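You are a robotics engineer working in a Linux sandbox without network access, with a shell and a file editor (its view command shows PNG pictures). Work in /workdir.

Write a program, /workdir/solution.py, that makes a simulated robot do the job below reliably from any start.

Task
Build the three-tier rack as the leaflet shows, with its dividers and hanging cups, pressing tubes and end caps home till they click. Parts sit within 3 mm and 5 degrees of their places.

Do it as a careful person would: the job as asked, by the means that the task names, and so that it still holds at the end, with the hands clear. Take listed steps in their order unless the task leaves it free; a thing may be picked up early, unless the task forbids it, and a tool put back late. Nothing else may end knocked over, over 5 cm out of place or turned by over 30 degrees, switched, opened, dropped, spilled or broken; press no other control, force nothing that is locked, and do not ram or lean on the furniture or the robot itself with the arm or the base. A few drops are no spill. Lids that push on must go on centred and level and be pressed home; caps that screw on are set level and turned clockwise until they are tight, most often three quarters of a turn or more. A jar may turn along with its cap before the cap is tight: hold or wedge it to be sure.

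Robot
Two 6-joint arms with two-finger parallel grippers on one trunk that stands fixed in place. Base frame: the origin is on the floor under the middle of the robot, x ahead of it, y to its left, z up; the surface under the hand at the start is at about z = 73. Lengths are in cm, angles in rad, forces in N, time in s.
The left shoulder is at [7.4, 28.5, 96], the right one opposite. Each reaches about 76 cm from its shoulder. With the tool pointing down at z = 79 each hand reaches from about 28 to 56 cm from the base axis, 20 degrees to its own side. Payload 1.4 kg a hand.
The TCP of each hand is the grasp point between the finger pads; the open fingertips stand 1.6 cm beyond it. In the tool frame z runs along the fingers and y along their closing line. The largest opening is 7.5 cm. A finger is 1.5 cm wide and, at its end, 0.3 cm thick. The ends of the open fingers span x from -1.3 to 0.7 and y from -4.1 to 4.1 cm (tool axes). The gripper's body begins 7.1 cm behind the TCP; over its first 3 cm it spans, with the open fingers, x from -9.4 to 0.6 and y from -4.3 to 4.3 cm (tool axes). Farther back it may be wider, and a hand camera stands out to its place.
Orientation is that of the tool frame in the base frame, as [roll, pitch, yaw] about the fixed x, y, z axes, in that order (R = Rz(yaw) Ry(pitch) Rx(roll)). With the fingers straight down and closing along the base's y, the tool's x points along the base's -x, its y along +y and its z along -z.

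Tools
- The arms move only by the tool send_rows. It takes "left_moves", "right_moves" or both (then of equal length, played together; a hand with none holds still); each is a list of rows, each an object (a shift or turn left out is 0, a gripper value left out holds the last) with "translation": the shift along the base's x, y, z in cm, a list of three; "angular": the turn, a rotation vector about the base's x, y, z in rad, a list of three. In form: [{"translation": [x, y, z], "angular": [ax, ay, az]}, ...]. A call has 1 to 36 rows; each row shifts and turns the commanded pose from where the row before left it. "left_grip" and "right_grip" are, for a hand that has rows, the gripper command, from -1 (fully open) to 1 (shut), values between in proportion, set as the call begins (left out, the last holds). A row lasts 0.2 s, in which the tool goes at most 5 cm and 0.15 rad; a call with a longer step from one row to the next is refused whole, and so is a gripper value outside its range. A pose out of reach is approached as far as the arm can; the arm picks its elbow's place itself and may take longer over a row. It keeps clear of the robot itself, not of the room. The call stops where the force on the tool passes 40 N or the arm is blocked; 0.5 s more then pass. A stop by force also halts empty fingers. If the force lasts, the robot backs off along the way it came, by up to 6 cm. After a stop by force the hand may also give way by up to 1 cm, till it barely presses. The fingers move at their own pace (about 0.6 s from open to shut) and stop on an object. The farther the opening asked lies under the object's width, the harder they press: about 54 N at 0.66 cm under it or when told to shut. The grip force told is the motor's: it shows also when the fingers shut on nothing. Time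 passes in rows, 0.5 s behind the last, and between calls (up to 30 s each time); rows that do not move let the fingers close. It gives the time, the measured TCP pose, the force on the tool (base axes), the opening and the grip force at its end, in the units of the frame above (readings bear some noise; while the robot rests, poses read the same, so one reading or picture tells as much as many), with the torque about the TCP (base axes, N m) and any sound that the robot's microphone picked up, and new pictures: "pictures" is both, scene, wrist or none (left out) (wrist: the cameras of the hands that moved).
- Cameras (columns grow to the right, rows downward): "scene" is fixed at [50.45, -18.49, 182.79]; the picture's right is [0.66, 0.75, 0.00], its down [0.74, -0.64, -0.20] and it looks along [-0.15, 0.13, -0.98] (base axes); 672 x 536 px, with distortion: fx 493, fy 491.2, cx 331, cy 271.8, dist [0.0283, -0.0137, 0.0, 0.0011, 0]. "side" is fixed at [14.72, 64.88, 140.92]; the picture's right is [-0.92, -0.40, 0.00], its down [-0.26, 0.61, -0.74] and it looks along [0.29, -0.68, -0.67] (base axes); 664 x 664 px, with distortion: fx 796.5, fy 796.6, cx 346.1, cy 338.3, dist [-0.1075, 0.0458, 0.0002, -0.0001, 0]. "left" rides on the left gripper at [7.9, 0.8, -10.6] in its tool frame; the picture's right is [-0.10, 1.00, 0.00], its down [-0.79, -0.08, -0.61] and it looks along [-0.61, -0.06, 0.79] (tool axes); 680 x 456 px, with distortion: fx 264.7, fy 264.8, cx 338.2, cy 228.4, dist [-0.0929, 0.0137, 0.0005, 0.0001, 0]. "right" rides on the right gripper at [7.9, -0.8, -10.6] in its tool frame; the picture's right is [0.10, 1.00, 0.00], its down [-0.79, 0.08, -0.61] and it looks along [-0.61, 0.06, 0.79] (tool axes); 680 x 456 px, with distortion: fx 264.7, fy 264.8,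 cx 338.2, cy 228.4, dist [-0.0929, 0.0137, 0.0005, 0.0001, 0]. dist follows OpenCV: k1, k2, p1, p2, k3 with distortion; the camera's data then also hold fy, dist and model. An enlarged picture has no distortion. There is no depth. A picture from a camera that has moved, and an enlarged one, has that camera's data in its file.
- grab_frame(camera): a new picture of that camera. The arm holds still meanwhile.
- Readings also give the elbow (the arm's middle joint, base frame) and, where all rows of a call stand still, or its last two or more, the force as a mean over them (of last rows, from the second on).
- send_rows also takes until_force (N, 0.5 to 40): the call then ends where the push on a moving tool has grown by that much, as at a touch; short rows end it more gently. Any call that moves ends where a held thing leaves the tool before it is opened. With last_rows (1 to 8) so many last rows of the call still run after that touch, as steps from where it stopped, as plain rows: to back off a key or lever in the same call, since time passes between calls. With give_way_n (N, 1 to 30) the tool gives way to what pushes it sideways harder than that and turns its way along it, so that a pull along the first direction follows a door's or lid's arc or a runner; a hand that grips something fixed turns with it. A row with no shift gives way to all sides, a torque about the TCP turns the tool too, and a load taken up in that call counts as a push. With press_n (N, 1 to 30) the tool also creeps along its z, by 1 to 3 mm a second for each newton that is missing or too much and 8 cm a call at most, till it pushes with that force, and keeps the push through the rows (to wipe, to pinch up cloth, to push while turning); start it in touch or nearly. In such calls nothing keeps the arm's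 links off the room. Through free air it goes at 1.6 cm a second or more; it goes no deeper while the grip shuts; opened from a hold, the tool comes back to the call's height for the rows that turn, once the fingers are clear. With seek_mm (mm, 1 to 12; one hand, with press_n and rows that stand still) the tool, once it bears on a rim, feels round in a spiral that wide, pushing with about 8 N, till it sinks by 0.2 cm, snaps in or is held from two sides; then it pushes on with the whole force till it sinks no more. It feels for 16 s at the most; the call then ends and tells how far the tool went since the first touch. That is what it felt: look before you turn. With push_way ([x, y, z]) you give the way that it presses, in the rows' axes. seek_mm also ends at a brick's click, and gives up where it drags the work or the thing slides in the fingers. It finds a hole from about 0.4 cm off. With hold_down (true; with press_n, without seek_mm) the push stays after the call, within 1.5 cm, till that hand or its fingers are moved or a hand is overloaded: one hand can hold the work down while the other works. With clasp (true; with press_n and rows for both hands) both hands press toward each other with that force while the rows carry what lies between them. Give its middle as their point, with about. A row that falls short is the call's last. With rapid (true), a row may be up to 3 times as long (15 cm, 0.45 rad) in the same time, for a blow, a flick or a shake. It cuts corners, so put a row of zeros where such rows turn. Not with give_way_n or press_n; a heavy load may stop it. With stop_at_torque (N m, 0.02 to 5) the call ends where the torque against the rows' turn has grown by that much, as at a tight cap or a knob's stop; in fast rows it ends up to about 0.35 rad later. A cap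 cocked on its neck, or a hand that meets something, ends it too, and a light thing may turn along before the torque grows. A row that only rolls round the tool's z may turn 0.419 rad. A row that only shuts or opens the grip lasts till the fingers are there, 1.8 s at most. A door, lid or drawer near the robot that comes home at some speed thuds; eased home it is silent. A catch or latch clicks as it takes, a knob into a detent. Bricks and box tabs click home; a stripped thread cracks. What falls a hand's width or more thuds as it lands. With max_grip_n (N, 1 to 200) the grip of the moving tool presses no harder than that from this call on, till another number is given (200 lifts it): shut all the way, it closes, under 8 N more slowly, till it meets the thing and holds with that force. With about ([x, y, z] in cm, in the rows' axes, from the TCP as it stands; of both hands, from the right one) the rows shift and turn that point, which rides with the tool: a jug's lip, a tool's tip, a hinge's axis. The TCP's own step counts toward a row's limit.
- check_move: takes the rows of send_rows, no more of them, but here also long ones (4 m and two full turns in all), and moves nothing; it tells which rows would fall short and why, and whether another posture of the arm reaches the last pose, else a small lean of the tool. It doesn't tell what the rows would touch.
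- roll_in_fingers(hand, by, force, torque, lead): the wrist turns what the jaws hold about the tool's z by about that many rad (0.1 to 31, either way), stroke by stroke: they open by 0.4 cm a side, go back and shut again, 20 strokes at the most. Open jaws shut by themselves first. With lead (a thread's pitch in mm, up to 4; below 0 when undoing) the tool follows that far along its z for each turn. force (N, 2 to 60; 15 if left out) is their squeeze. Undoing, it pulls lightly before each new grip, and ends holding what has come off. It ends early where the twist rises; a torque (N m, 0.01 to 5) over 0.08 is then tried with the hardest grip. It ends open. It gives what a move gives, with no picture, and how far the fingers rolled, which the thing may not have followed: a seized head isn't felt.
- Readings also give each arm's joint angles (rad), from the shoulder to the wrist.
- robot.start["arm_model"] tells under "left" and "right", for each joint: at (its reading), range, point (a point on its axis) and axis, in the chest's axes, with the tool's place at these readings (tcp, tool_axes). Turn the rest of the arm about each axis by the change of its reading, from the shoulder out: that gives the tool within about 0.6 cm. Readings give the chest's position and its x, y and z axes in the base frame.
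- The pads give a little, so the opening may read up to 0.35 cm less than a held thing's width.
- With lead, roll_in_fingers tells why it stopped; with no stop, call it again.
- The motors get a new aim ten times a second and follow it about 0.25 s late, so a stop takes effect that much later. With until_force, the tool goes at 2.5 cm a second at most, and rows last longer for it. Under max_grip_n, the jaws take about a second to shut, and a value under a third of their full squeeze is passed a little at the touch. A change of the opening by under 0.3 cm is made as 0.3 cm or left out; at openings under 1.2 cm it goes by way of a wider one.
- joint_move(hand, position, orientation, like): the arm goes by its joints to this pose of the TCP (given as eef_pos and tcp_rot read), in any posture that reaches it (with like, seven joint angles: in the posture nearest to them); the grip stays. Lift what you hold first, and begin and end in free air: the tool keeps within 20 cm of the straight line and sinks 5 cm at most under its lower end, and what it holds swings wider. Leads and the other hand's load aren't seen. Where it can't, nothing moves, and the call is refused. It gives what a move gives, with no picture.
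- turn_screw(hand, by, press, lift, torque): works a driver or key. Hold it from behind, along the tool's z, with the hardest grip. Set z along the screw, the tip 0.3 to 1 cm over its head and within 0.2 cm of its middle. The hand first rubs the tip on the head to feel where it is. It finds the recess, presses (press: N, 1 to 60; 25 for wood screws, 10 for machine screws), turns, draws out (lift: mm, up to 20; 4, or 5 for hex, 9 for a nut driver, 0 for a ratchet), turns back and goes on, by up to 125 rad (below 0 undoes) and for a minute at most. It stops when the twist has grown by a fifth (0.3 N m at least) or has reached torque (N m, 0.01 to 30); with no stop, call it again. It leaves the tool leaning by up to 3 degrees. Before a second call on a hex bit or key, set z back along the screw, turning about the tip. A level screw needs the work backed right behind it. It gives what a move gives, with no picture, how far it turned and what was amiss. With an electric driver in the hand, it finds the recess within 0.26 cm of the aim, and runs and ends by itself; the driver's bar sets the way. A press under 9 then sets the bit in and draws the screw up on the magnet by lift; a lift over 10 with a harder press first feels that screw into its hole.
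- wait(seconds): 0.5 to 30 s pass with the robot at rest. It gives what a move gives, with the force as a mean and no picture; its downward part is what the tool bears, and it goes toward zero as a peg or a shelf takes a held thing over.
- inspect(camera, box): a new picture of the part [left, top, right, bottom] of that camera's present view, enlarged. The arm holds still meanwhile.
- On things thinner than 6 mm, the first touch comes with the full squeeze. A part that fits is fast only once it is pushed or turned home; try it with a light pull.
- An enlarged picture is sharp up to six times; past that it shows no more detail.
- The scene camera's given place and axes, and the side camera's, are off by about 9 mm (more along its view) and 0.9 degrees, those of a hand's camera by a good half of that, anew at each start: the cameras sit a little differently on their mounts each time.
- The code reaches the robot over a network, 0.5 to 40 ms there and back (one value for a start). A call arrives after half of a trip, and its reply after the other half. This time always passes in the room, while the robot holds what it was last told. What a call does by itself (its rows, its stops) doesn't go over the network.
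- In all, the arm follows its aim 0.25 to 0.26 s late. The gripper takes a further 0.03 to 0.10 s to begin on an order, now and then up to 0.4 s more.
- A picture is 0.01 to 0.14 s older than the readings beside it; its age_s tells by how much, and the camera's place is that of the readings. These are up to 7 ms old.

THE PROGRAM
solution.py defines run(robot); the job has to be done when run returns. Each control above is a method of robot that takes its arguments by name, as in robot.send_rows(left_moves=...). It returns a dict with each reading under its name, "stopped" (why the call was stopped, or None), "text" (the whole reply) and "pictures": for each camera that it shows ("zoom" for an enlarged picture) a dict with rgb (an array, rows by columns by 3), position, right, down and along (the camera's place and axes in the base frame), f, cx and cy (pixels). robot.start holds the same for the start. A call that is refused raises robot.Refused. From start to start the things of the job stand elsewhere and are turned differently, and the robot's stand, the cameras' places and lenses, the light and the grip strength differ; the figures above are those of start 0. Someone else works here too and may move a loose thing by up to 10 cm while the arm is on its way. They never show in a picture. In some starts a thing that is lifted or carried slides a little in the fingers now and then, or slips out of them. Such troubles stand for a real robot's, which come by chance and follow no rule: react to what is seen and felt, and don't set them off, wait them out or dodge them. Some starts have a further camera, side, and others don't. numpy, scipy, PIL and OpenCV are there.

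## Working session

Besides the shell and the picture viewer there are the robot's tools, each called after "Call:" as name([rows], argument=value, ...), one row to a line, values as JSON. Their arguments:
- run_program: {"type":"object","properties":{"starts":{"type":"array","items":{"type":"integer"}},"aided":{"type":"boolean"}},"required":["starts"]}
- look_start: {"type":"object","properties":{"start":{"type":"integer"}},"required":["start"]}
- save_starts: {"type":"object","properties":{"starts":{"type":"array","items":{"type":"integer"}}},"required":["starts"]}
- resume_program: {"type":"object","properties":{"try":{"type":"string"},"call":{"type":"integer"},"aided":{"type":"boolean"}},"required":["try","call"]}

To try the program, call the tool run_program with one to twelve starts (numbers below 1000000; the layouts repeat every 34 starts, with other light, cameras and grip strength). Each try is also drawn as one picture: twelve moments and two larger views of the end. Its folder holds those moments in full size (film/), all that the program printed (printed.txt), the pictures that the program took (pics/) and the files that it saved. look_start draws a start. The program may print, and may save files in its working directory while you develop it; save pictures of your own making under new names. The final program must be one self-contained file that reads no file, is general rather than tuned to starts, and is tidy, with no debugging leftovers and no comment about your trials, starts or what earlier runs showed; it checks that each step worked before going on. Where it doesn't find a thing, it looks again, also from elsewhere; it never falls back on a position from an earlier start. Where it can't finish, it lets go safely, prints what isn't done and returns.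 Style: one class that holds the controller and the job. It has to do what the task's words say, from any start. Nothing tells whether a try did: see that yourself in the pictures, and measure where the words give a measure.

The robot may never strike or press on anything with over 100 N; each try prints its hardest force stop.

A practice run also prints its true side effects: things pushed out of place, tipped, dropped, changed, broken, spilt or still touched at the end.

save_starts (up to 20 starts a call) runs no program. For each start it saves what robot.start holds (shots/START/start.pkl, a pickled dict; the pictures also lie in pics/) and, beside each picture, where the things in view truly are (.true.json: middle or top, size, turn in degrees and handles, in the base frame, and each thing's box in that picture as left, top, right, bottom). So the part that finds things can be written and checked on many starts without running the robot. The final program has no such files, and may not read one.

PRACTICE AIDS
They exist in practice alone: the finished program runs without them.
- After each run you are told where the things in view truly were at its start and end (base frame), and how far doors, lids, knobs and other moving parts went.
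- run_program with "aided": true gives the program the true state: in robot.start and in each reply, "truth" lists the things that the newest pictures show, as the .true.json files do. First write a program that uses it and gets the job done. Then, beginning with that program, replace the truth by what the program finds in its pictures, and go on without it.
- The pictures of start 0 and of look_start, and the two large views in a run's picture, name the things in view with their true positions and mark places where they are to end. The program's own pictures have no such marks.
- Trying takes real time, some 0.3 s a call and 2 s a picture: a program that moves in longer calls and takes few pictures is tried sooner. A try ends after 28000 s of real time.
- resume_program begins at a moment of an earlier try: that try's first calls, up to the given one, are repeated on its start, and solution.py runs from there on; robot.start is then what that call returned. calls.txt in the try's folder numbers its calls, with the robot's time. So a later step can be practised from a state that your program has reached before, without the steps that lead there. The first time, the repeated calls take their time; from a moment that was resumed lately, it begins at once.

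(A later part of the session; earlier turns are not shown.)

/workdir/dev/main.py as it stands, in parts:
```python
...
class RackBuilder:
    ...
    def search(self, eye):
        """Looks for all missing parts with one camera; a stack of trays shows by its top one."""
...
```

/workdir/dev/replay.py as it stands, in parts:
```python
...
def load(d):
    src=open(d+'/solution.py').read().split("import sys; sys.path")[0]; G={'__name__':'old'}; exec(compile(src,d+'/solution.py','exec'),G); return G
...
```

```bash
cd /workdir && cat dev/grid.py; python3 dev/grid.py /tmp/g.png 2 1 runs/032_start212/pics/008_scene.png runs/032_start212/pics/000_scene.png; cat runs/032_start212/pics/008_scene.json; head -20 runs/032_start212/log.txt | cut -c1-160
```

```text
import cv2,sys,numpy as np
# grid.py out ncols scale files...
out=sys.argv[1]; n=int(sys.argv[2]); sc=float(sys.argv[3]); ims=[cv2.imread(f) for f in sys.argv[4:]]
ims=[cv2.resize(i,None,fx=sc,fy=sc,interpolation=cv2.INTER_AREA if sc<1 else cv2.INTER_CUBIC) for i in ims]
h=max(i.shape[0] for i in ims); w=max(i.shape[1] for i in ims)
L=[]
for i,f in zip(ims,sys.argv[4:]):
    c=np.zeros((h,w,3),np.uint8); c[:i.shape[0],:i.shape[1]]=i; cv2.putText(c,f.split('/')[-1][:-4],(3,14),0,0.45,(0,255,255),1); L.append(c)
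while len(L)%n: L.append(np.zeros((h,w,3),np.uint8))
cv2.imwrite(out,np.vstack([np.hstack(L[i:i+n]) for i in range(0,len(L),n)]))
{"position": [2.44, 0.64, 147.63], "right": [0.0908, -0.9959, 0.0], "down": [-0.8771, -0.08, -0.4735], "along": [0.4716, 0.043, -0.8808], "f": 308.1, "cx": 331.0, "cy": 271.8, "fy": 307.0, "dist": [0.0283, -0.0137, 0.0, 0.0011, 0], "model": "radial", "age_s": 0.022}   9     9    fit scene green tray None
   9     9    fit scene green tray None
   9     9    fit scene green tray None
   9     9    fit scene green tray None
  10     9    fit scene pink tray None
  10     9    fit scene pink tray None
  10     9    fit scene pink tray None
  10     9    fit scene pink tray None
  11     9    fit scene cream tray None
  11     9    fit scene cream tray None
  11     9    fit scene cream tray None
  11     9    fit scene cream tray None
  12     9    fit scene cream tray None
  12     9    fit scene cream tray None
  12     9    fit scene cream tray None
  12     9    fit scene cream tray None
  13     9    fit scene cream tray None
  13     9    fit scene cream tray None
  13     9    fit scene cream tray None
  13     9    fit scene cream tray None
```

View /tmp/g.png

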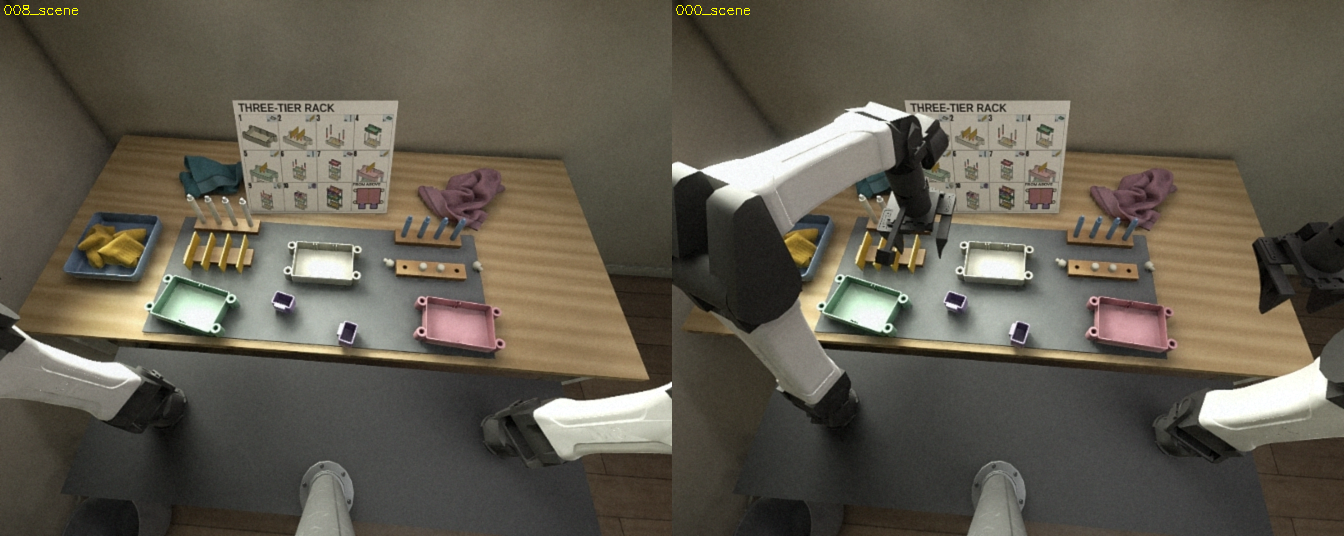

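```bash
cd /workdir && cat dev/src/e_core.py
```

```text
# ---------------------------------------------------------------- the controller and the job

REACH = np.array([45, 45, 35, 25, 20, 14])
STIFFNESS = np.array([8000, 8000, 8000, 1000, 1000, 1000])
STILL = {"translation": [0, 0, 0]}
OPEN, BACK, LIFT = 7.5, 6.0, 4.0
ATTEMPTS = 7
RESTING = 0.2, 0.2, 0.01, 0.002, 0.002, 0.02
GUESSED = 0.4, 0.4, 0.02, 0.004, 0.004, 0.1
SHIFTED = 0.8, 0.8, 0.1, 0.005, 0.005, 0.1
LEANING = 0.6, 0.6, 0.8, 0.1, 0.1, 0.06
GRIPPED = 0.25, 0.03, 0.25, 0.008, 0.04, 0.008
SLIPPED = 0.5, 0.02, 0.5, 0.005, 0.1, 0.005
ASKEW = 0.5, 0.5, 0.5, 0.06, 0.06, 0.06
IN_HOLDER = 0.08, 0.08, 0.02, 0.005, 0.005, 0.005
SEATED = 0.02, 0.02, 0.02, 0.005, 0.005, 0.005


class RackBuilder:
    """Trouble in a step is raised as RuntimeError; the step is then tried anew."""

    def __init__(self, robot):
        self.robot, self.reading, self.clicked = robot, robot.start, False
        self.troubles = RuntimeError, ValueError, robot.Refused
        self.rng = np.random.default_rng(0)
        self.nodes, self.cov = [], np.zeros((0, 0))
        self.kit, self.parts = kit(), []
        self.missing = [self.node(np.eye(4), np.zeros(6), name=name, tint=tint, done=False, cargo=[], lead=0, **fields)
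                        for name, (count, tint, fields) in self.kit.items() for _ in range(count)]
        self.base, = (part for part in self.missing if part.name == "cream tray")
        self.variety = 0
        self.trunk = np.eye(4), shape([], corners((-15, -44, 76), (15.1, 44, 90)), corners((-6, -4, 90), (4, 4, 170)))
        self.fences = [fence(np.eye(4), (15, -80, 0), (90, 80, 14))]
        self.table = self.node(pose(TABLE * UP), np.zeros(6), name="mat", shape=shape(
            [loft(block(*MAT, -0.3, 0)[1:], 1.0)], corners((-200, -200, -20), (200, 200, 0))))
        self.arms = [self.new_arm(name) for name in ("left", "right")]
        scene = robot.start["pictures"]["scene"]
        self.scene = self.node(camera_pose(scene), (0.6, 0.6, 1.2, 0.012, 0.012, 0.012),
                               name="scene", view=lens(scene))

    def new_arm(self, name):
        arm = self.node(np.eye(4), np.zeros(6), **vars(arm_model(self.robot.start, name)))
        arm.q = arm.aim = self.joints(arm)
        arm.sag = np.zeros(6)
        arm.bias, arm.bias_slot = np.zeros(6), self.grow((0.015, 0.015, 0.015, 0.03, 0.05, 0.05))
        picture = self.robot.start["pictures"][name]
        arm.mount = inv(forward(arm, arm.q)) @ camera_pose(picture)
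        arm.eye = self.node(arm.mount, (0.3, 0.3, 0.6, 0.006, 0.006, 0.006), arm, name=name, view=lens(picture))
        arm.width = arm.opening = self.reading[name + "_width"]
        arm.load = None
        arm.limbs = limb_shapes(arm)
        arm.skins = [skin(limb.points, 4) for limb in arm.limbs]
        return arm

    def other(self, arm):
        return self.arms[arm is self.arms[0]]

    # ------------------------------------------------------------ the estimate

    def grow(self, spread):
        """Adds six states to the filter."""
        n = len(self.cov)
        self.cov = np.pad(self.cov, (0, 6))
        self.cov[n:, n:] = np.diag(np.square(spread))
        return slice(n, n + 6)

    def node(self, local, spread, parent=None, **fields):
        """An uncertain pose, local to a parent; its states are a twist in its own axes."""
        self.nodes.append(Record(local=local, parent=parent, slot=self.grow(spread), bias=None, **fields))
        return self.nodes[-1]

    def where(self, node):
        if node is None:
            return np.eye(4)
        base = self.where(node.parent) if node.bias is None else forward(node, node.q + node.bias)
        return base @ node.local

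    def rates(self, node):
        """A node's twist in the base frame per unit of each state."""
        if node is None:
            return np.zeros((6, len(self.cov)))
        J = self.rates(node.parent)
        J[:, node.slot] = adjoint(self.where(node))
        if node.bias is not None:
            J[:, node.bias_slot] = joint_rates(node, node.q + node.bias)
        return J

    def relative(self, node, other):
        """A node's pose in another's axes, and its twist there per unit of each state."""
        T = self.where(node)
        return inv(self.where(other)) @ T, adjoint(inv(T)) @ (self.rates(node) - self.rates(other))

    def update(self, H, info, pull, floor):
        """Takes in what is known of the twist H @ states, and trusts it no finer than floor."""
        gain = self.cov @ H.T @ inv(np.eye(6) + info @ (H @ self.cov @ H.T + floor))
        step = gain @ pull
        self.cov -= gain @ info @ H @ self.cov
        self.cov = (self.cov + self.cov.T) / 2
        for node in self.nodes:
            node.local = node.local @ pose(*step[node.slot].reshape(2, 3))
        for arm in self.arms:
            arm.bias = arm.bias + step[arm.bias_slot]

    def doubt(self, node, spread):
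        """A covariance from spreads along the tool's axes, or the base's about the node's middle."""
        T, arm = self.where(node), node.parent or node
        axes = pose(apply(T, node.shape.centre)) if arm.bias is None else self.where(arm)
        A = adjoint(inv(T) @ axes) * spread
        return A @ A.T

    def loosen(self, node, spread, keep=1.0):
        self.cov[node.slot] *= keep
        self.cov[:, node.slot] *= keep
        self.cov[node.slot, node.slot] += self.doubt(node, spread)

    def attach(self, node, parent):
        """From now on the node rides with this parent."""
        node.local, H = self.relative(node, parent)
        node.parent = parent
        F = np.eye(len(self.cov))
        F[node.slot] = H
        self.cov = F @ self.cov @ F.T

    def put(self, node, parent, local, spread):
        """Forgets the node's past and starts from a new pose."""
        node.parent, node.local = parent, local
        self.loosen(node, spread, keep=0)

    def follow(self, arm, q):
        """Takes new joint readings; the farther the arm has gone, the less its last small error holds."""
        way = norm(REACH * (q - arm.q))
        if way > 0.01:
            keep = 0.97 * np.exp(-way / 40)
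            arm.q, arm.local = q, pose(*keep * twist(arm.local).reshape(2, 3))
            spread = np.sqrt(1 - keep ** 2) * np.repeat((0.15, 0.005), 3)
            self.loosen(arm, spread, keep)

    # ------------------------------------------------------------ looking

    def robot_shapes(self, arm, q=None):
        """The (pose, shape) pairs of an arm, with its hand last."""
        q = arm.q + arm.bias if q is None else q
        hand = forward(arm, q) @ arm.local, hand_shape(round(arm.width, 1), arm.side)
        return list(zip(links(arm.screws, q)[1:4], arm.limbs)) + [hand]

    def blockers(self, eye, but=None):
        """What may hide things from a camera, as (pose in its axes, solids)."""
        things = [(self.where(part), part.shape.solids) for part in self.parts if part is not but]
        things.append((self.trunk[0], self.trunk[1].solids))
        for arm in self.arms:
            shapes = [(T, body.solids) for T, body in self.robot_shapes(arm)]
            things += [(shapes[-1][0], shapes[-1][1][:-2])] if arm.eye is eye else shapes
        back = inv(self.where(eye))
        return [(back @ T, solids) for T, solids in things]

    def picture(self, eye, points=None):
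        """A new picture, enlarged to show the points; None if they are out of view."""
        if points is None:
            reply = self.robot.grab_frame(camera=eye.name)
        else:
            X, size = apply(inv(self.where(eye)), points), eye.view.size
            u = project(eye.view, X[X[:, 2] > 2]).clip(0, size)
            if len(u) == 0 or np.ptp(u, axis=0).min() < 2:
                return None
            least = max(1 / 6, 0.028 * eye.view.f[0] / X[:, 2].mean())
            half = size / 2 * min(max(*np.ptp(u, axis=0) / size, least), 1)
            middle = np.clip((u.min(0) + u.max(0)) / 2, half, size - half)
            reply = self.robot.inspect(camera=eye.name, box=np.r_[middle - half, middle + half].astype(int).tolist())
        picture, = reply["pictures"].values()
        if eye.parent is not None:
            self.follow(eye.parent, inverse(eye.parent, camera_pose(picture) @ inv(eye.parent.mount)))
        return Record(eye=eye, shown=[], **vars(lens(picture)))

    def fit(self, view, part, loose=None, spread=0):
        """Fits a part to a picture, with more doubt about a loose node, without changing the estimate.

        A part's apparent size tells little about its distance.
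        """
        prior, H = self.relative(part, view.eye)
        _, width, length = np.sort(np.ptp(part.shape.box, axis=0))
        ray = np.r_[part.shape.centre - inv(prior)[:3, 3], 0, 0, 0] * 0.06 / width
        floor = np.diag(np.repeat((0.012, 0.02 / length), 3) ** 2) + np.outer(ray, ray)
        cov = H @ self.cov @ H.T + floor
        if loose:
            cov += H[:, loose.slot] @ self.doubt(loose, spread) @ H[:, loose.slot].T
        others, sight = self.blockers(view.eye, part), unit(apply(prior, part.shape.centre))

        def blockers(T):
            farther = pose(sight * (sight @ gap(prior, T)[0]))
            return [(T, part.shape.solids)] + [(farther @ other, solids) for other, solids in others]

        fit = fit_shape(view, prior, cov, part.shape.edges, self.where(part)[2, :3], blockers)
        return fit and Record(H=H, floor=floor, **vars(fit))

    def widen(self, view, part, fit, loose, spread, gain):
        """Weighs a poor fit against one with more doubt about a loose node; the doubt stays if that one wins."""
        wide = (fit.quality < 0.8 or fit.surprise > 4) and self.fit(view, part, loose, spread)
        if wide and wide.quality > 0.6 and better(wide, fit) > gain - 0.1 * (fit.surprise > 4):
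            self.loosen(loose, spread)
            return wide
        return fit

    def may_lean(self, root):
        """Whether a part may have come to lie on something, as after a fall."""
        return self.variety > 0 and not root.done and not root.name.endswith("holder")

    def refine(self, view, part):
        """Updates the estimate if the part shows about where it should, and tells whether it did."""
        own = part.parent is view.eye.parent
        fit = None if own and part.name == "divider" else self.fit(view, part)
        if fit is None:
            return False
        if part.parent in self.arms:
            fit = self.widen(view, part, fit, part, SLIPPED, 0.2 if own and part.force else 0.08)
        elif part.parent not in view.shown:
            root = self.root(part)
            fit = self.widen(view, part, fit, root, SHIFTED, 0.08)
            if self.may_lean(root):
                fit = self.widen(view, part, fit, root, LEANING, 0.15)
        if fit.quality < 0.54 - 0.06 * self.variety or fit.surprise > 7:
            return False
        self.update(fit.H, fit.info, fit.pull, fit.floor)
        view.shown.append(part)
        return True

    def portrait(self, eye, parts, margin=1.5):
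        """One picture of the parts."""
        points = np.vstack([apply(self.where(part), part.shape.box) for part in parts])
        return self.picture(eye, (points[:, None] + corners([-margin] * 3, [margin] * 3)).reshape(-1, 3))

    def look(self, eye, *parts, margin=1.5):
        """Looks at the parts; tells of each whether it showed."""
        view = self.portrait(eye, parts, margin)
        return [view is not None and self.refine(view, part) for part in parts]

    def see_fingers(self, arm):
        """Finds how a hand's camera sits from the fingers' outline."""
        view = self.picture(arm.eye)
        prior, H = self.relative(arm, arm.eye)
        floor = np.diag(np.square((0.05, 0.025, 0.05, 0.01, 0.01, 0.01)))
        fit = fit_shape(view, prior, H @ self.cov @ H.T, finger_edges(arm.width), np.zeros(3), lambda T: [])
        if fit is None or fit.quality < 0.7:
            return False
        self.update(H, fit.info, fit.pull, floor)
        return True

    # ------------------------------------------------------------ planning

    def obstacles(self, arm, but=None, other=True):
        """What an arm has to keep off, as (pose, shape) pairs."""
        things = [(self.where(part), part.shape) for part in self.parts + [self.table]
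                  if part.parent is not arm and part is not but]
        things += [self.trunk] + [(self.where(self.table) @ T, body) for T, body in self.fences]
        return things + (self.robot_shapes(self.other(arm)) if other else [])

    def bulk(self, arm):
        """Points on the hand and on its load, in tool axes."""
        points, opening = hand_skin(arm.side)
        load = [apply(arm.load.local, arm.load.skin)] if arm.load else []
        return np.vstack([points + opening * arm.width] + load)

    def room(self, arm, q, hand, obstacles, margin=0.0):
        """The clearance of an arm at each of the true joint angles q.

        With margin, a point loses that share of its distance from the fingertips.
        """
        moved = links(arm.screws, q)
        upper = arm.skins[0][arm.skins[0][:, 2] > arm.points[1, 2] + 8]
        tools = moved[5] @ arm.home
        points = [carried(T, p) for T, p in zip(moved[1:4], [upper] + arm.skins[1:])]
        points = np.concatenate(points + [carried(tools, hand)], 1)
        room = clearance(points, obstacles)
        if margin:
            room -= margin * np.clip(norm(points - tools[:, None, :3, 3], axis=-1) - 2.5, 0, 15)
        rear = hand_skin(arm.side)[0]
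        own = clearance(carried(inv(moved[1]) @ tools, rear[rear[:, 2] < -9]), [(np.eye(4), arm.limbs[0])], 4.5)
        return np.minimum(room.min(1), own.min(1) - 1.5)

    def route(self, arm, goal):
        """Joint angles between which straight moves lead clear of everything to the goal, or None."""
        hand, obstacles = self.bulk(arm), self.obstacles(arm)
        ends = np.array([arm.q + arm.bias, goal])
        T = forward(arm, ends)
        near = [shifted(E, way * d) for E in T for d in (2, 5, 9, 14)
                for way in (UP, -E[:3, 2], UP - E[:3, 2], (-1, 0, 0.3) * np.ones(3))]
        spots = np.r_[ends, inverse(arm, np.array(near))]
        for count in (20, 80, 250, 500):
            mix = ends[0] + self.rng.uniform(-0.2, 1.2, (count, 1)).clip(0, 1) * (goal - ends[0])
            noise = self.rng.normal(size=mix.shape) * self.rng.uniform(0.05, min(0.1 + count / 400, 0.6), (count, 1))
            high = forward(arm, mix + noise)
            high[:, :3, 3] += self.rng.uniform((-8, 0, 0), (2, 0, 22), (count, 3))
            spots = np.r_[spots, inverse(arm, high)]
            room = self.room(arm, spots, hand, obstacles)
            keep = (np.arange(len(spots)) < 2) | ((strain(arm, spots) < 1) & (room > 1.2))
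            spots, room = spots[keep], room[keep]
            way = norm(REACH * (spots[:, None] - spots), axis=-1)
            cost = way * (1 + way * count / 5000) + 10 + 4 * (6 - room[:, None] - room)
            free = np.zeros(way.shape, bool)
            for _ in range(100 + count):
                before = dijkstra(cost, indices=1, return_predecessors=True)[1]
                path = [0]
                while path[-1] > 1 or len(path) == 1:
                    path.append(before[path[-1]])
                if path[-1] < 0:
                    break
                for a, b in zip(path, path[1:]):
                    if not free[a, b]:
                        t = np.linspace(0, 1, int(way[a, b] / 2.5) + 3)[1:-1]
                        need = np.minimum(room[a] + 0.1 * t * way[a, b], room[b] + 0.1 * (1 - t) * way[a, b])
                        q = spots[a] + t[:, None] * (spots[b] - spots[a])
                        free[a, b] = (self.room(arm, q, hand, obstacles) > np.minimum(need - 0.4, 2.3)).all()
                    if not free[a, b]:
                        cost[a, b] = cost[b, a] = np.inf
                        break
                else:
                    return spots[path[1:]]
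        return None

    # ------------------------------------------------------------ moving

    def joints(self, arm):
        return np.array(self.reading[arm.name + "_joint angles"])[JOINTS]

    def take_reading(self, reading):
        self.reading = reading
        for sound in re.findall("snap|click|pop", str(reading.get("heard"))):
            self.clicked = sound != "pop"
        for arm in self.arms:
            arm.width = reading[arm.name + "_width"]
            if abs(self.joints(arm) - arm.q).max() > 0.004:
                self.follow(arm, self.joints(arm))

    def rows(self, arm, aims):
        T = forward(arm, np.vstack([arm.aim, aims]))
        return [{"translation": shift.tolist(), "angular": turn.tolist()} for shift, turn in map(gap, T, T[1:])]

    def allowed(self, arm, aims):
        """Whether the robot itself would follow a run of joint angles."""
        rows = self.rows(arm, aims[::-1][::len(aims) // 36 + 1][::-1])
        with suppress(self.robot.Refused):
            return "short" not in self.robot.check_move(**{arm.name + "_moves": rows})["text"]
        return True

    def send(self, arm, aims, rest=0, **options):
        """Commands a run of joint angles as rows."""
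        rows = self.rows(arm, aims) + [STILL] * rest
        for k in range(0, len(rows), 36):
            self.take_reading(self.robot.send_rows(**{arm.name + "_moves": rows[k:k + 36]}, **options))
            self.follow(arm, self.joints(arm))
            if self.reading["stopped"] or "out of reach" in self.reading["text"]:
                self.halt(arm, self.reading["stopped"] or "out of reach")
            arm.aim = np.array(aims[:k + 36][-1])

    def halt(self, arm, reason):
        """After a move that fell short, aims the arm at where it is."""
        arm.aim, arm.sag = self.joints(arm), np.zeros(6)
        position, orientation, like = (list(self.reading[arm.name + key])
                                       for key in ("_eef_pos", "_tcp_rot", "_joint angles"))
        with suppress(self.robot.Refused):
            self.take_reading(self.robot.joint_move(hand=arm.name, position=position,
                                                    orientation=orientation, like=like))
        raise RuntimeError(f"the {arm.name} arm was stopped ({reason})")

    def legs(self, arm, path, speed=1.0):
        """Rows of joint angles through the path, easing in and out of each leg."""
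        aims = []
        for a, b in zip([arm.aim, *path], path):
            T = forward(arm, np.linspace(a, b, 21))
            steps = norm(list(map(gap, T, T[1:])), axis=-1).max(0) * 20
            count = int(max(steps / (4.5, 0.135)) * np.pi / 2 / speed) + 2
            aims.append(a + (1 - np.cos(np.linspace(0, np.pi, count + 1)[1:, None])) / 2 * (b - a))
        return np.vstack(aims)

    def aim_for(self, arm, T):
        """The joint readings at which the tool truly has pose T."""
        return inverse(arm, T @ inv(arm.local)) - arm.bias

    def drive(self, arm, q):
        """Goes round everything to the true joint angles q; tells whether there was a way."""
        for _ in range(3):
            path = self.route(arm, q)
            if path is None:
                return False
            aims = self.legs(arm, path - arm.bias)
            if self.allowed(arm, aims):
                break
        else:
            return False
        arm.sag = np.zeros(6)
        self.send(arm, aims, rest=1)
        if abs(arm.aim - arm.q).max() > 0.07:
            self.halt(arm, "it fell short")
        if arm.load:
            self.loosen(arm.load, np.multiply(SLIPPED, 0.2))
        return True

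    def travel(self, arm, T):
        """Goes to the tool pose T; an idle arm in the way makes room."""
        q, other = inverse(arm, T), self.other(arm)
        if other.load is None and self.room(arm, q[None], self.bulk(arm), self.robot_shapes(other))[0] < 2.9:
            self.park(other)
        if not (self.drive(arm, q) or other.load is None and self.park(other) and self.drive(arm, q)):
            raise RuntimeError(f"the {arm.name} arm finds no free way")

    def park(self, arm):
        """Takes an arm aside; tells whether it moved."""
        q = inverse(arm, shifted(downward(1.15 * arm.side, 0.35), (20, 60 * arm.side, 102)))
        return abs(q - arm.bias - arm.q).max() > 0.1 and self.drive(arm, q)

    def glide(self, arm, *poses, pace=1.0):
        """Goes straight through tool poses; tells how far the tool ends from the last."""
        path = [forward(arm, arm.aim - arm.sag + arm.bias) @ arm.local]
        for T in poses:
            start, (shift, turn) = path[-1], gap(path[-1], T)
            count = int(max(norm(shift), 15 * norm(turn)) / pace) + 1
            path += [shifted(pose(turn=turn * t) @ shifted(start, -start[:3, 3]), start[:3, 3] + shift * t)
                     for t in np.linspace(0, 1, count + 1)[1:]]
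        aims = self.aim_for(arm, np.array(path[1:]))
        if strain(arm, aims).max() > 1.4:
            raise RuntimeError(f"the {arm.name} arm does not reach that far")
        self.send(arm, aims + arm.sag, rest=1)
        return gap(poses[-1], self.where(arm))[0]

    def withdraw(self, arm):
        """Lifts a load clear, or opens the fingers a little and draws them back, as far as the arm can."""
        if not arm.load:
            self.grip(arm, max(arm.opening, arm.width))
        T, arm.sag = self.where(arm), np.zeros(6)
        way = LIFT * UP if arm.load else -BACK * T[:3, 2]
        poses = np.array([shifted(T, share * way) for share in np.linspace(1, 0, 9)])
        self.glide(arm, poses[np.maximum(strain(arm, self.aim_for(arm, poses)), 1.3).argmin()])

    def trim(self, arm):
        """From now on, aims beyond the goal by what the joints now fall short."""
        arm.sag = np.clip(arm.aim - arm.q, -0.03, 0.03)

    def settle(self, arm, T, axes, within=0.09, goes=6):
        """Corrects the aim till the tool, or its load, is close to where pose T has it along the given axes.

        Tells whether it was there already.
        """
        held = arm.load.local if arm.load else np.eye(4)
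        for go in range(goes):
            error = axes @ axes.T @ gap(T @ held, self.where(arm) @ held)[0]
            if norm(error) < within:
                return go == 0
            arm.sag = arm.sag + self.aim_for(arm, T) - self.aim_for(arm, shifted(T, 0.8 * error))
            self.glide(arm, T)
        return False

    def push(self, arm, T, point, force):
        """Strains the soft joints so that the tool, held at pose T, exerts a force at a point."""
        q = self.aim_for(arm, T)
        torque = joint_rates(arm, q + arm.bias).T @ np.r_[force, np.cross(point, force)]
        self.send(arm, self.legs(arm, [q + torque / STIFFNESS], 0.7), rest=1)

    def grip(self, arm, width):
        if width == 0 or abs(min(width, OPEN) - arm.width) > 0.15:
            self.send(arm, [arm.aim], **{arm.name + "_grip": 1 - min(width, OPEN) / 3.75})
```

```bash
cd /workdir && cat dev/src/b_vis.py; cat dev/replay.py
```

```text
# ---------------------------------------------------------------- pictures

def lens(picture):
    """A picture with its lens data; camera points map to it by project."""
    rgb = picture["rgb"]
    return Record(rgb=rgb, size=np.array(rgb.shape[1::-1]), dist=picture.get("dist"), blurs={},
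                  f=np.array([picture["f"], picture.get("fy", picture["f"])]),
                  c=np.array([picture["cx"], picture["cy"]]) - 0.5)


def camera_pose(picture):
    return frame([picture[k] for k in ("right", "down", "along")], picture["position"])


def project(view, points):
    u = points[..., :2] / np.maximum(points[..., 2:], 0.5)
    if view.dist is not None:
        k1, k2, p1, p2 = view.dist[:4]
        x, y = u[..., 0], u[..., 1]
        r2 = np.minimum(x * x + y * y, 4)
        k = 1 + k1 * r2 + k2 * r2 * r2
        u = np.stack([x * k + 2 * p1 * x * y + p2 * (r2 + 2 * x * x),
                      y * k + 2 * p2 * x * y + p1 * (r2 + 2 * y * y)], -1)
    return u * view.f + view.c


GAMMA = 1.8


def blurred(view, sigma):
    if sigma not in view.blurs:
        view.blurs[sigma] = cv2.GaussianBlur(((view.rgb.astype(np.float32) + 20) / 128) ** GAMMA, (0, 0), sigma)
    return view.blurs[sigma]


def sample(image, pixels):
    pixels = pixels.astype(np.float32)
    return cv2.remap(image, pixels[..., 0], pixels[..., 1], cv2.INTER_LINEAR,
                     borderMode=cv2.BORDER_REPLICATE)


def hidden(points, blockers):
    """Which points, in camera axes, lie behind a (pose, solids) blocker."""
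    out = np.zeros(len(points), bool)
    rays = unit(points)
    for T, solids in blockers:
        centres = apply(T, [s.centre for s in solids])
        radii = norm([s.half for s in solids], axis=1)
        near = (rays @ centres.T) ** 2 > (centres ** 2).sum(1) - radii ** 2
        for k in np.flatnonzero(near.any(0)):
            i = np.flatnonzero(near[:, k] & ~out)
            normals = solids[k].planes[:, :3] @ T[:3, :3].T
            room = normals @ T[:3, 3] - solids[k].planes[:, 3] - 0.04
            rate = points[i] @ normals.T
            t = room / np.where(abs(rate) < 1e-9, 1e-9, rate)
            out[i] = np.where(rate < 0, t, 0).max(1) < np.where(rate >= 0, t, 1).min(1)
    return out


def outline(view, T, edges, up, blockers=()):
    """The edge points that show when the shape has pose T in camera axes.

    Each gets its normal in the picture, and the side that should be the
    brighter one because it faces up (0 where that is unknown).
    """
    eye = unit(inv(T)[:3, 3] - edges[:, :3])
    a, b = (eye * edges[:, 3:6]).sum(1), (eye * edges[:, 6:9]).sum(1)
    keep = np.where(edges[:, 9] > 0, np.maximum(a, b) > 0.03, a * b < 0)
    X = apply(T, edges[:, :3])
    u = project(view, X[keep])
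    keep[keep] = (X[keep, 2] > 2) & (u > 4).all(1) & (u < view.size - 5).all(1)
    keep[keep] = ~hidden(apply(T, edges[keep, 10:]), blockers)
    edges, X, a, b = edges[keep], X[keep], a[keep], b[keep]
    tangent = unit(np.cross(edges[:, 3:6], edges[:, 6:9])) @ T[:3, :3].T
    tangent = unit(project(view, X + 0.02 * tangent) - project(view, X))
    l1, l2 = edges[:, 3:6] @ up, edges[:, 6:9] @ up
    light = np.where(a > 0.1, l1, 0.6 * (l2 < 0.6) * l2 / 0.6) - np.where(b > 0.1, l2, (l1 < 0.6) * l1)
    return Record(points=edges[:, :3], normals=tangent[:, ::-1] * (1, -1),
                  bright=np.sign(light) * (abs(light) > 0.25) * edges[:, 9])


def find_edges(view, pixels, line, reach):
    """Offset and contrast of the likeliest picture edge along each normal."""
    sigma = 0.8 if reach < 4 else 1.2 if reach < 8 else 1.8
    steps = np.arange(-reach - 2, reach + 3)
    path = pixels[:, None] + steps[:, None] * line.normals[:, None]
    side = 2 * sigma * line.normals[:, None, ::-1] * (1, -1)
    strips = [sample(blurred(view, sigma), path + k * side) for k in (-1, 0, 1)]
    total = sum(strips)
    light = total.mean(1, keepdims=True) / 3 * GAMMA
    slope = (total[:, 2:] - total[:, :-2]) / 6 / light
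    skew = (strips[2] - strips[0])[:, 1:-1] / (4 * sigma) / light
    strength = np.sqrt((slope ** 2).mean(-1)) * sigma
    merit = strength - 1.5 * np.sqrt((skew ** 2).mean(-1)) * sigma
    merit *= np.where(line.bright[:, None] * slope.mean(-1) < 0, 0.3, 1)
    peak = (strength[:, 1:-1] >= strength[:, :-2]) & (strength[:, 1:-1] > strength[:, 2:])
    merit = np.clip(merit[:, 1:-1], 0, 0.05) * peak
    best = (merit * np.exp(-1.4 * (steps[2:-2] / reach) ** 2)).argmax(1)
    rows = np.arange(len(pixels))
    a, b, c = (strength[rows, best + k] for k in range(3))
    fine = np.clip((a - c) / np.minimum(2 * (a - 2 * b + c), -1e-6), -0.5, 0.5)
    return best - reach + fine, merit[rows, best]


def edge_maps(view, shrink):
    """Edge strength for 16 signed and 8 unsigned directions, spread a little."""
    key = "maps", shrink
    if key not in view.blurs:
        image = cv2.resize(cv2.log(blurred(view, 1.2)) / GAMMA, None, fx=1 / shrink, fy=1 / shrink,
                           interpolation=cv2.INTER_AREA)
        gx, gy = (cv2.Sobel(image, -1, *order, scale=1 / 8) for order in ((1, 0), (0, 1)))
        xx, yy, xy = (gx * gx).mean(-1), (gy * gy).mean(-1), (gx * gy).mean(-1)
        size = np.sqrt(np.hypot(xx - yy, 2 * xy))
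        angle = np.arctan2(2 * xy, xx - yy) / 2
        angle += np.pi * (gx.mean(-1) * np.cos(angle) + gy.mean(-1) * np.sin(angle) < 0)
        sector, size = angle * 8 / np.pi, size ** 2 / (size ** 2 + 0.02 ** 2)
        maps = [size * np.clip(1.7 - abs((sector - k + 8) % 16 - 8), 0, 1) for k in range(16)]
        maps += [maps[k] + maps[k + 8] for k in range(8)]
        view.blurs[key] = np.stack([cv2.GaussianBlur(cv2.dilate(m.astype(np.float32), None), (0, 0), 0.8)
                                    for m in maps])
    return view.blurs[key]


def edge_score(view, shrink, points, line, pick):
    """Mean edge strength under each set of camera points."""
    maps = edge_maps(view, shrink)
    normals, bright = line.normals[pick], line.bright[pick]
    sector = np.round(np.arctan2(normals[:, 1], normals[:, 0]) * 8 / np.pi).astype(int)
    sector = np.where(bright == 0, 16 + sector % 8, (sector + 8 * (bright < 0)) % 16)
    u = np.floor((project(view, points) + 0.5) / shrink).astype(int)
    return maps[sector, u[..., 1].clip(0, maps.shape[1] - 1), u[..., 0].clip(0, maps.shape[2] - 1)].mean(-1)


def coarse_search(view, T, cov, line, blur):
    """The best twist out of rounds of random ones, drawn ever closer."""
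    rng = np.random.default_rng(0)
    pick = rng.permutation(len(line.points))[:130]
    root = np.linalg.cholesky(cov)
    draws = 1.3 * rng.normal(size=(3000 if blur > 12 else 600, 6))
    for shrink in (8, 6, 4, 4, 2, 2)[0 if blur > 30 else 2 if blur > 8 else 4:]:
        x = draws @ root.T
        turn = T[:3, :3] @ Rotation.from_rotvec(x[:, 3:]).as_matrix()
        points = line.points[pick] @ turn.transpose(0, 2, 1) + apply(T, x[:, :3])[:, None]
        score = edge_score(view, shrink, points, line, pick) - 0.002 * (draws ** 2).sum(1)
        best = draws[np.argsort(-score)[:25]]
        spread = 0.4 * np.cov(best.T) + 0.0004 * np.eye(6)
        draws = np.r_[best, best[rng.integers(0, 12, 700)] + rng.multivariate_normal(np.zeros(6), spread, 700)]
    return root @ draws[0]


def pixel_rates(view, T, line):
    """The edge points' pixels, and their motion along the normals per twist."""
    X = apply(T, line.points)
    u = project(view, X)
    rate = np.stack([((project(view, X + 1e-3 * e) - u) * line.normals).sum(1) for e in np.eye(3)], 1)
    rate = 1e3 * rate @ T[:3, :3]
    return u, np.c_[rate, np.cross(line.points, rate)]


def fit_shape(view, prior, cov, edges, up, blockers):
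    """Fits a shape's pose in camera axes, given a prior and its covariance.

    blockers(T) lists what may hide the shape when it has pose T. The result
    holds the share of edge points that were found, and what the picture says
    about the twist from the prior, in information form.
    """
    line = outline(view, prior, edges, up, blockers(prior))
    if len(line.points) < 25:
        return None
    cov = cov + 1e-8 * np.eye(6)
    rates = pixel_rates(view, prior, line)[1]
    blur = np.sqrt(((rates @ cov) * rates).sum(1).mean())
    x = coarse_search(view, prior, cov, line, blur) if blur > 2 else np.zeros(6)
    T = prior @ pose(x[:3], x[3:])
    for stage, reach in enumerate((7, 5, 4, 3, 3)):
        if stage == 3 or (stage == 0 and blur > 2):
            line = outline(view, T, edges, up, blockers(T))
            if len(line.points) < 25:
                return None
        u, rates = pixel_rates(view, T, line)
        offset, merit = find_edges(view, u, line, reach)
        x, step = twist(inv(prior) @ T), np.zeros(6)
        for _ in range(4):
            miss = offset - rates @ step
            weight = np.minimum(merit / 0.02, 1) ** 2 / (1 + (miss / (0.2 * reach)) ** 2) ** 1.5
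            weight /= 1.5 + len(weight) / 150
            info = (rates.T * weight) @ rates
            pull = (rates.T * weight) @ (offset + rates @ x)
            step = np.linalg.solve(info + inv(cov), pull) - x
        T = T @ pose(step[:3], step[3:])
    found = (abs(offset - rates @ step) < 1.6) & (merit > 0.005)
    x = x + step
    return Record(T=T, info=info, pull=pull, quality=found.mean(), found=found, line=line,
                  surprise=np.sqrt(x @ inv(cov) @ x), blur=blur)


def better(fit, other):
    """By how much a fit finds more edge points than another, both in share and in number."""
    return min(fit.quality, fit.found.sum() / len(other.found)) - other.quality


TINTS = {"mat": (0, 0, 0), "shade": (0, 0, -0.12), "wood": (0.23, -0.3, 0.02), "cream": (0.04, -0.08, 0.13),
         "white": (0.08, -0.12, 0.02), "dun": (0.07, -0.17, -0.08), "green": (-0.23, -0.16, 0.04),
         "pink": (0.33, 0.05, 0.08), "yellow": (0.22, -0.62, -0.02), "blue": (-0.1, 0.1, -0.03),
         "purple": (0.15, 0.24, -0.05)}
PALE = "cream white dun"


def tints(view):
    """For each pixel, red and blue against green, and a little of the brightness."""
    logs = cv2.log(cv2.GaussianBlur(view.rgb.astype(np.float32) + 4, (0, 0), 0.7))
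    return logs @ np.float32([(1, 0, 0.08), (-1, -1, 0.08), (0, 1, 0.08)])


def likeness(view, tint):
    """For each pixel, the odds that it has this tint rather than another, given the mat's grey."""
    if tint not in view.blurs:
        seen = tints(view) - view.eye.grey
        odds = {name: 1 / (0.002 + ((seen - np.float32(t)) ** 2).sum(-1)) ** 3 for name, t in TINTS.items()}
        view.blurs[tint] = sum(odds[name] for name in tint.split()) / sum(odds.values())
    return view.blurs[tint]


def silhouette(view, things):
    """The pixels that (pose, solids) things cover."""
    mask = np.zeros(view.size[::-1], np.uint8)
    for T, solids in things:
        for X in (apply(T, s.points) for s in solids):
            if X[:, 2].min() > 1:
                u = project(view, X).clip(-2000, 3000) * 8
                cv2.fillConvexPoly(mask, cv2.convexHull(u.round().astype(np.int32)), 1, shift=3)
    return mask > 0


def raster(a, b, z=0.0, step=0.4):
    """A level grid of points with half sides a and b."""
    return np.stack(np.broadcast_arrays(np.arange(-a, a, step)[:, None], np.arange(-b, b, step), z), -1)


def patches(image, sides, yaws, rim):
    """For each pixel, how much brighter than its rim a rectangle there is at best, and at which yaw."""
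    half = int(norm(sides) / 2 + rim + 1)
    x, y = np.mgrid[-half:half + 1, -half:half + 1]
    scores = []
    for yaw in yaws:
        w = (x + 1j * y) * np.exp(-1j * yaw)
        out = np.maximum(abs(w.real) - sides[0] / 2, abs(w.imag) - sides[1] / 2)
        inner, outer = (out < 0) & (out > -rim), (out > 0) & (out < rim)
        scores.append(cv2.filter2D(image, -1, inner / inner.sum() - outer / outer.sum(),
                                   borderType=cv2.BORDER_CONSTANT))
    return np.max(scores, 0), yaws[np.argmax(scores, 0)]
"""replay(run_dir, upto_call) -> builder in the state when that call was about to be made (same code as the run)"""
import sys,os,pickle,glob,numpy as np,cv2
sys.path.insert(0,'/workdir/dev'); np.set_printoptions(precision=2,suppress=True,linewidth=190)
class Stop(BaseException): pass
class Replay:
    class Refused(Exception): pass
    def __init__(s,d,upto):
        start,s.log=pickle.load(open(d+'/replies.pkl','rb')); s.n=0; s.upto=upto; s.files=sorted(glob.glob(d+'/pics/*.png'),key=lambda f:int(os.path.basename(f).split('_')[0])); s.start=s.fill(start)
    def fill(s,r):
        P={}
        for k,p in r['pictures'].items():
            for f in s.files[:8]:
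                im=cv2.imread(f)[...,::-1]
                if (im.shape,int(im.sum()))==p['rgb']: s.files.remove(f); P[k]=dict(p,rgb=im.copy()); break
            else: raise KeyError((s.n,k))
        return dict(r,pictures=P)
    def __getattr__(s,name):
        def call(**kw):
            if s.n+1>=s.upto or s.n>=len(s.log): raise Stop
            nm,k,r=s.log[s.n]; s.n+=1; assert nm==name,(s.n,nm,name); return s.fill(r)
        return call
def load(d):
    src=open(d+'/solution.py').read().split("import sys; sys.path")[0]; G={'__name__':'old'}; exec(compile(src,d+'/solution.py','exec'),G); return G
def replay(d,upto,wrap=None):
    G=load(d); R=Replay(d,upto); C=G['RackBuilder']; C.note=lambda *a:None
    b=(wrap(C,R) if wrap else C)(R)
    try: b.run()
    except Stop: pass
    return b,G
def modern(b):
    """the same state under the present code"""
    import main
    n=main.RackBuilder.__new__(main.RackBuilder); n.__dict__.update(b.__dict__); n.note=lambda *a:None; n.kit=main.kit()
    for p in n.nodes:
        if getattr(p,'name',0) in n.kit: vars(p).update(n.kit[p.name][2])
    return n
```

```bash
cd /workdir && python3 - <<'P'
import json,glob,re
seen={}
for f in glob.glob('shots/*/pics/000_scene.json')+glob.glob('runs/*/pics/000_scene.json'):
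    n=int(re.search(r'(?:shots/|start)(\d+)',f).group(1)); j=json.load(open(f)); seen[n]=(j['position'],j['f'])
print(len(seen))
import numpy as np
P=np.array([v[0] for v in seen.values()])
print(P.min(0),P.max(0))
for n,(p,f) in sorted(seen.items(),key=lambda kv:kv[1][0][0]):
    if p[0]<25: print(n,n%34,p,f)
P
```

```text
144
[ -8.85 -40.88 147.63] [ 74.    51.91 221.2 ]
32 32 [-8.85, 13.95, 213.34] 718.3
508 32 [-8.54, 16.54, 213.15] 718.3
137 1 [-8.37, -12.41, 207.75] 718.3
504 28 [-5.18, 18.06, 214.67] 718.3
126 24 [-0.54, -12.95, 217.05] 718.3
90 22 [0.86, -16.44, 213.62] 718.3
200 30 [2.24, -6.19, 213.95] 718.3
212 8 [2.44, 0.65, 147.63] 308.1
110 8 [3.15, 13.03, 217.46] 718.3
94 26 [3.23, 36.15, 210.39] 718.3
8 8 [3.39, 27.45, 215.29] 671.1
129 27 [5.35, -33.91, 212.51] 718.3
77 9 [6.47, -15.81, 181.15] 523.3
10 10 [6.5, 21.91, 214.87] 718.3
7 7 [7.77, 1.47, 179.45] 527.5
204 0 [7.84, 1.37, 180.04] 559.7
97 29 [9.52, 7.68, 179.13] 603.8
214 10 [10.76, -6.5, 180.43] 534.5
209 5 [11.31, 8.23, 179.82] 523.3
500 24 [12.53, 2.02, 184.97] 531.8
5 5 [13.16, 2.75, 181.79] 488.4
515 5 [13.75, -20.53, 179.32] 514.1
534 24 [14.02, -4.4, 185.72] 562.1
223 19 [14.15, -14.95, 180.71] 550.5
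537 27 [14.18, -18.37, 184.33] 513.9
520 10 [14.52, 19.88, 180.95] 536.5
222 18 [14.68, 15.82, 179.39] 643.9
220 16 [15.13, 1.85, 181.54] 487.9
535 25 [15.91, -31.22, 179.56] 569.9
87 19 [15.91, -4.12, 182.37] 500.7
203 33 [16.06, -9.84, 182.47] 533.9
78 10 [16.13, -6.28, 182.57] 533.4
18 18 [16.31, 5.01, 183.6] 508.1
11 11 [16.33, 14.9, 180.79] 612.0
85 17 [16.6, 12.86, 180.13] 593.3
213 9 [16.73, -0.44, 183.31] 465.2
502 26 [17.21, 26.27, 179.46] 552.4
539 29 [17.22, -0.83, 183.29] 595.0
84 16 [18.39, 6.99, 183.38] 510.3
144 8 [18.75, -8.06, 188.68] 551.7
16 16 [19.27, -4.45, 184.26] 500.8
71 3 [19.85, 20.44, 182.62] 641.7
127 25 [19.98, -13.6, 183.79] 519.0
75 7 [20.19, -15.05, 182.59] 551.3
133 31 [21.03, 27.87, 175.61] 450.1
86 18 [22.12, 2.18, 186.46] 562.7
528 18 [22.59, 15.1, 181.97] 508.9
501 25 [22.76, -33.09, 180.77] 509.5
135 33 [23.67, 7.13, 184.91] 478.3
9 9 [23.68, -10.84, 179.54] 488.0
3 3 [24.46, 12.01, 185.71] 499.5
2 2 [24.75, 8.85, 180.95] 484.9
503 27 [24.75, -38.85, 179.39] 543.0
```

```bash
cd /workdir && grep -vE " fit|fitW|grip |TEXT stops|glide" runs/032_start216/log.txt | tail -42 | cut -c1-220
```

```text
 640   901   push 2.0 at [ 0.061 -0.015 -0.095] z 103.234 F [-0.  0.  1.] {'stops so far': '1, the hardest at 40 N'}
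 642   904 PICK cap right [ 39.638 -29.222  76.95 ] z [ 0.397  0.654 -0.644] strain 0.0 cost 1.674 w 2.1 to [ 38.141   7.777 101.699  -0.002   0.008   0.243]
 651   914 INSERT cap right [ 37.217   7.546 103.356] z [ 0.753  0.187 -0.631] strain 0.0
 667   944   push 3.0 at [-0.01  -0.008 -0.102] z 103.389 F [0. 0. 3.] {'stops so far': '1, the hardest at 40 N'}
 668   945   push 5.5 at [ 0.014 -0.067 -0.06 ] z 103.329 F [0. 0. 5.] {'stops so far': '1, the hardest at 40 N'}
 669   946   push 8.0 at [-0.092 -0.088 -0.207] z 103.129 F [0. 0. 8.] {'stops so far': '1, the hardest at 40 N'}
 670   948   TEXT heard: snap
 670   948   push 10.5 at [-0.147 -0.098 -0.38 ] z 102.957 F [ 1.  2. 11.] {'heard': 'snap', 'stops so far': '1, the hardest at 40 N'}
 671   949   push 2.0 at [-0.034  0.016 -0.091] z 103.245 F [-2. -4. -1.] {'stops so far': '1, the hardest at 40 N'}
 673   952 PICK cap right [ 39.582 -33.769  77.066] z [ 0.332  0.547 -0.768] strain 0.0 cost 1.396 w 2.1 to [ 30.122   7.86  101.765   0.      0.008   0.502]
 682   966 INSERT cap right [ 29.488   7.516 103.645] z [ 0.561  0.31  -0.768] strain 0.0
 693   979   push 3.0 at [-0.058 -0.154 -0.359] z 103.738 F [ 1. -0.  2.] {'stops so far': '1, the hardest at 40 N'}
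 694   980   push 5.5 at [ 0.002 -0.204 -0.16 ] z 103.578 F [-2. -3.  4.] {'stops so far': '1, the hardest at 40 N'}
 695   981   push 8.0 at [ 0.035 -0.194 -0.076] z 103.606 F [-1. -1.  8.] {'stops so far': '1, the hardest at 40 N'}
 696   982   TEXT heard: snap
 696   982   push 10.5 at [-0.031 -0.219 -0.277] z 103.405 F [-0.  0. 10.] {'heard': 'snap', 'stops so far': '1, the hardest at 40 N'}
 697   984   push 2.0 at [ 0.017 -0.082 -0.105] z 103.578 F [-1. -1.  1.] {'stops so far': '1, the hardest at 40 N'}
 699   987 PICK cap right [ 39.47  -38.415  77.08 ] z [ 0.331  0.547 -0.769] strain 0.0 cost 1.448 w 2.1 to [ 29.772 -10.102 101.805   0.004   0.008   1.287]
 708  1000 INSERT cap right [ 29.598 -10.707 103.715] z [ 0.173  0.62  -0.765] strain 0.0
 721  1015   push 3.0 at [-0.023 -0.009 -0.259] z 103.772 F [ 0. -1.  3.] {'stops so far': '1, the hardest at 40 N'}
 722  1016   push 5.5 at [-0.019 -0.02  -0.115] z 103.658 F [0. 0. 5.] {'stops so far': '1, the hardest at 40 N'}
 723  1018   push 8.0 at [-0.018 -0.02  -0.113] z 103.613 F [-0.  0.  8.] {'stops so far': '1, the hardest at 40 N'}
 724  1019   TEXT heard: snap
 724  1019   push 10.5 at [ 0.01  -0.019 -0.257] z 103.469 F [-1.  0. 10.] {'heard': 'snap', 'stops so far': '1, the hardest at 40 N'}
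 725  1020   push 2.0 at [ 0.056 -0.024 -0.104] z 103.622 F [-1. -0.  2.] {'stops so far': '1, the hardest at 40 N'}
 727  1023 PICK cup right [ 48.65  -14.397  80.207] z [ 0.285  0.424 -0.859] strain 0.0 cost 1.74 w 5.0 to [26.703 -5.105 97.201 -0.008  0.006 -1.588]
 731  1028 TROUBLE RuntimeError('the cup is not where it was')
 737  1042 locate cup [ 51.915 -13.913  75.76 ] 0.775 0.418 [0.397 0.462 0.406 0.416 0.452 0.515 0.311 0.297 1.091 0.864 1.124 0.334 0.812 0.828 0.419 0.444 0.681 0.487 0.542 0.643 0.71  0.541 0.57  0.569]
 737  1042 PICK cup left [49.323 11.898 77.612] z [ 0.321 -0.383 -0.866] strain 0.0 cost 1.181 w 0.25 to [26.703 -5.106 97.199 -0.008  0.006 -1.588]
 747  1057 INSERT cup left [ 25.188  -4.367 101.411] z [-0.015 -0.494 -0.87 ] strain 0.0
 778  1094 seated cup left [-3.999 -0.022] [-0.022 -0.004]
 778  1094 TROUBLE RuntimeError('no grasp takes the cup to its place')
 778  1094 TROUBLE RuntimeError('no grasp takes the cup to its place')
 778  1094 TROUBLE RuntimeError('no grasp takes the cup to its place')
 778  1094 TROUBLE RuntimeError('no grasp takes the cup to its place')
 785  1112 locate cup [ 51.874 -14.286  75.741] 0.797 0.451 [0.305 0.49  0.459 0.423 0.511 0.498 0.542 0.37  1.137 0.893 0.359 1.173 0.818 0.86  0.443 0.474 0.762 0.441 0.445 0.577 0.618 0.64  0.591 0.353]
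 785  1112 TROUBLE RuntimeError('no grasp takes the cup to its place')
 787  1112 locate cup [ 51.862 -14.249  75.74 ] 0.801 0.446 [0.316 0.496 0.401 0.436 0.502 0.498 0.525 0.308 1.174 0.883 0.356 0.337 0.81  0.877 0.457 0.448 0.776 0.449 0.447 0.559 0.638 0.598 0.609 0.332]
 787  1112 TROUBLE RuntimeError('no grasp takes the cup to its place')
 789  1112 locate cup [ 51.857 -14.246  75.739] 0.801 0.444 [0.309 0.49  0.429 0.441 0.511 0.464 0.325 0.348 1.171 0.888 0.372 1.019 0.806 0.886 0.459 0.478 0.655 0.45  0.452 0.529 0.565 0.498 0.701 0.313]
 789  1112 TROUBLE RuntimeError('no grasp takes the cup to its place')
 789  1112 cpu 66.391
```

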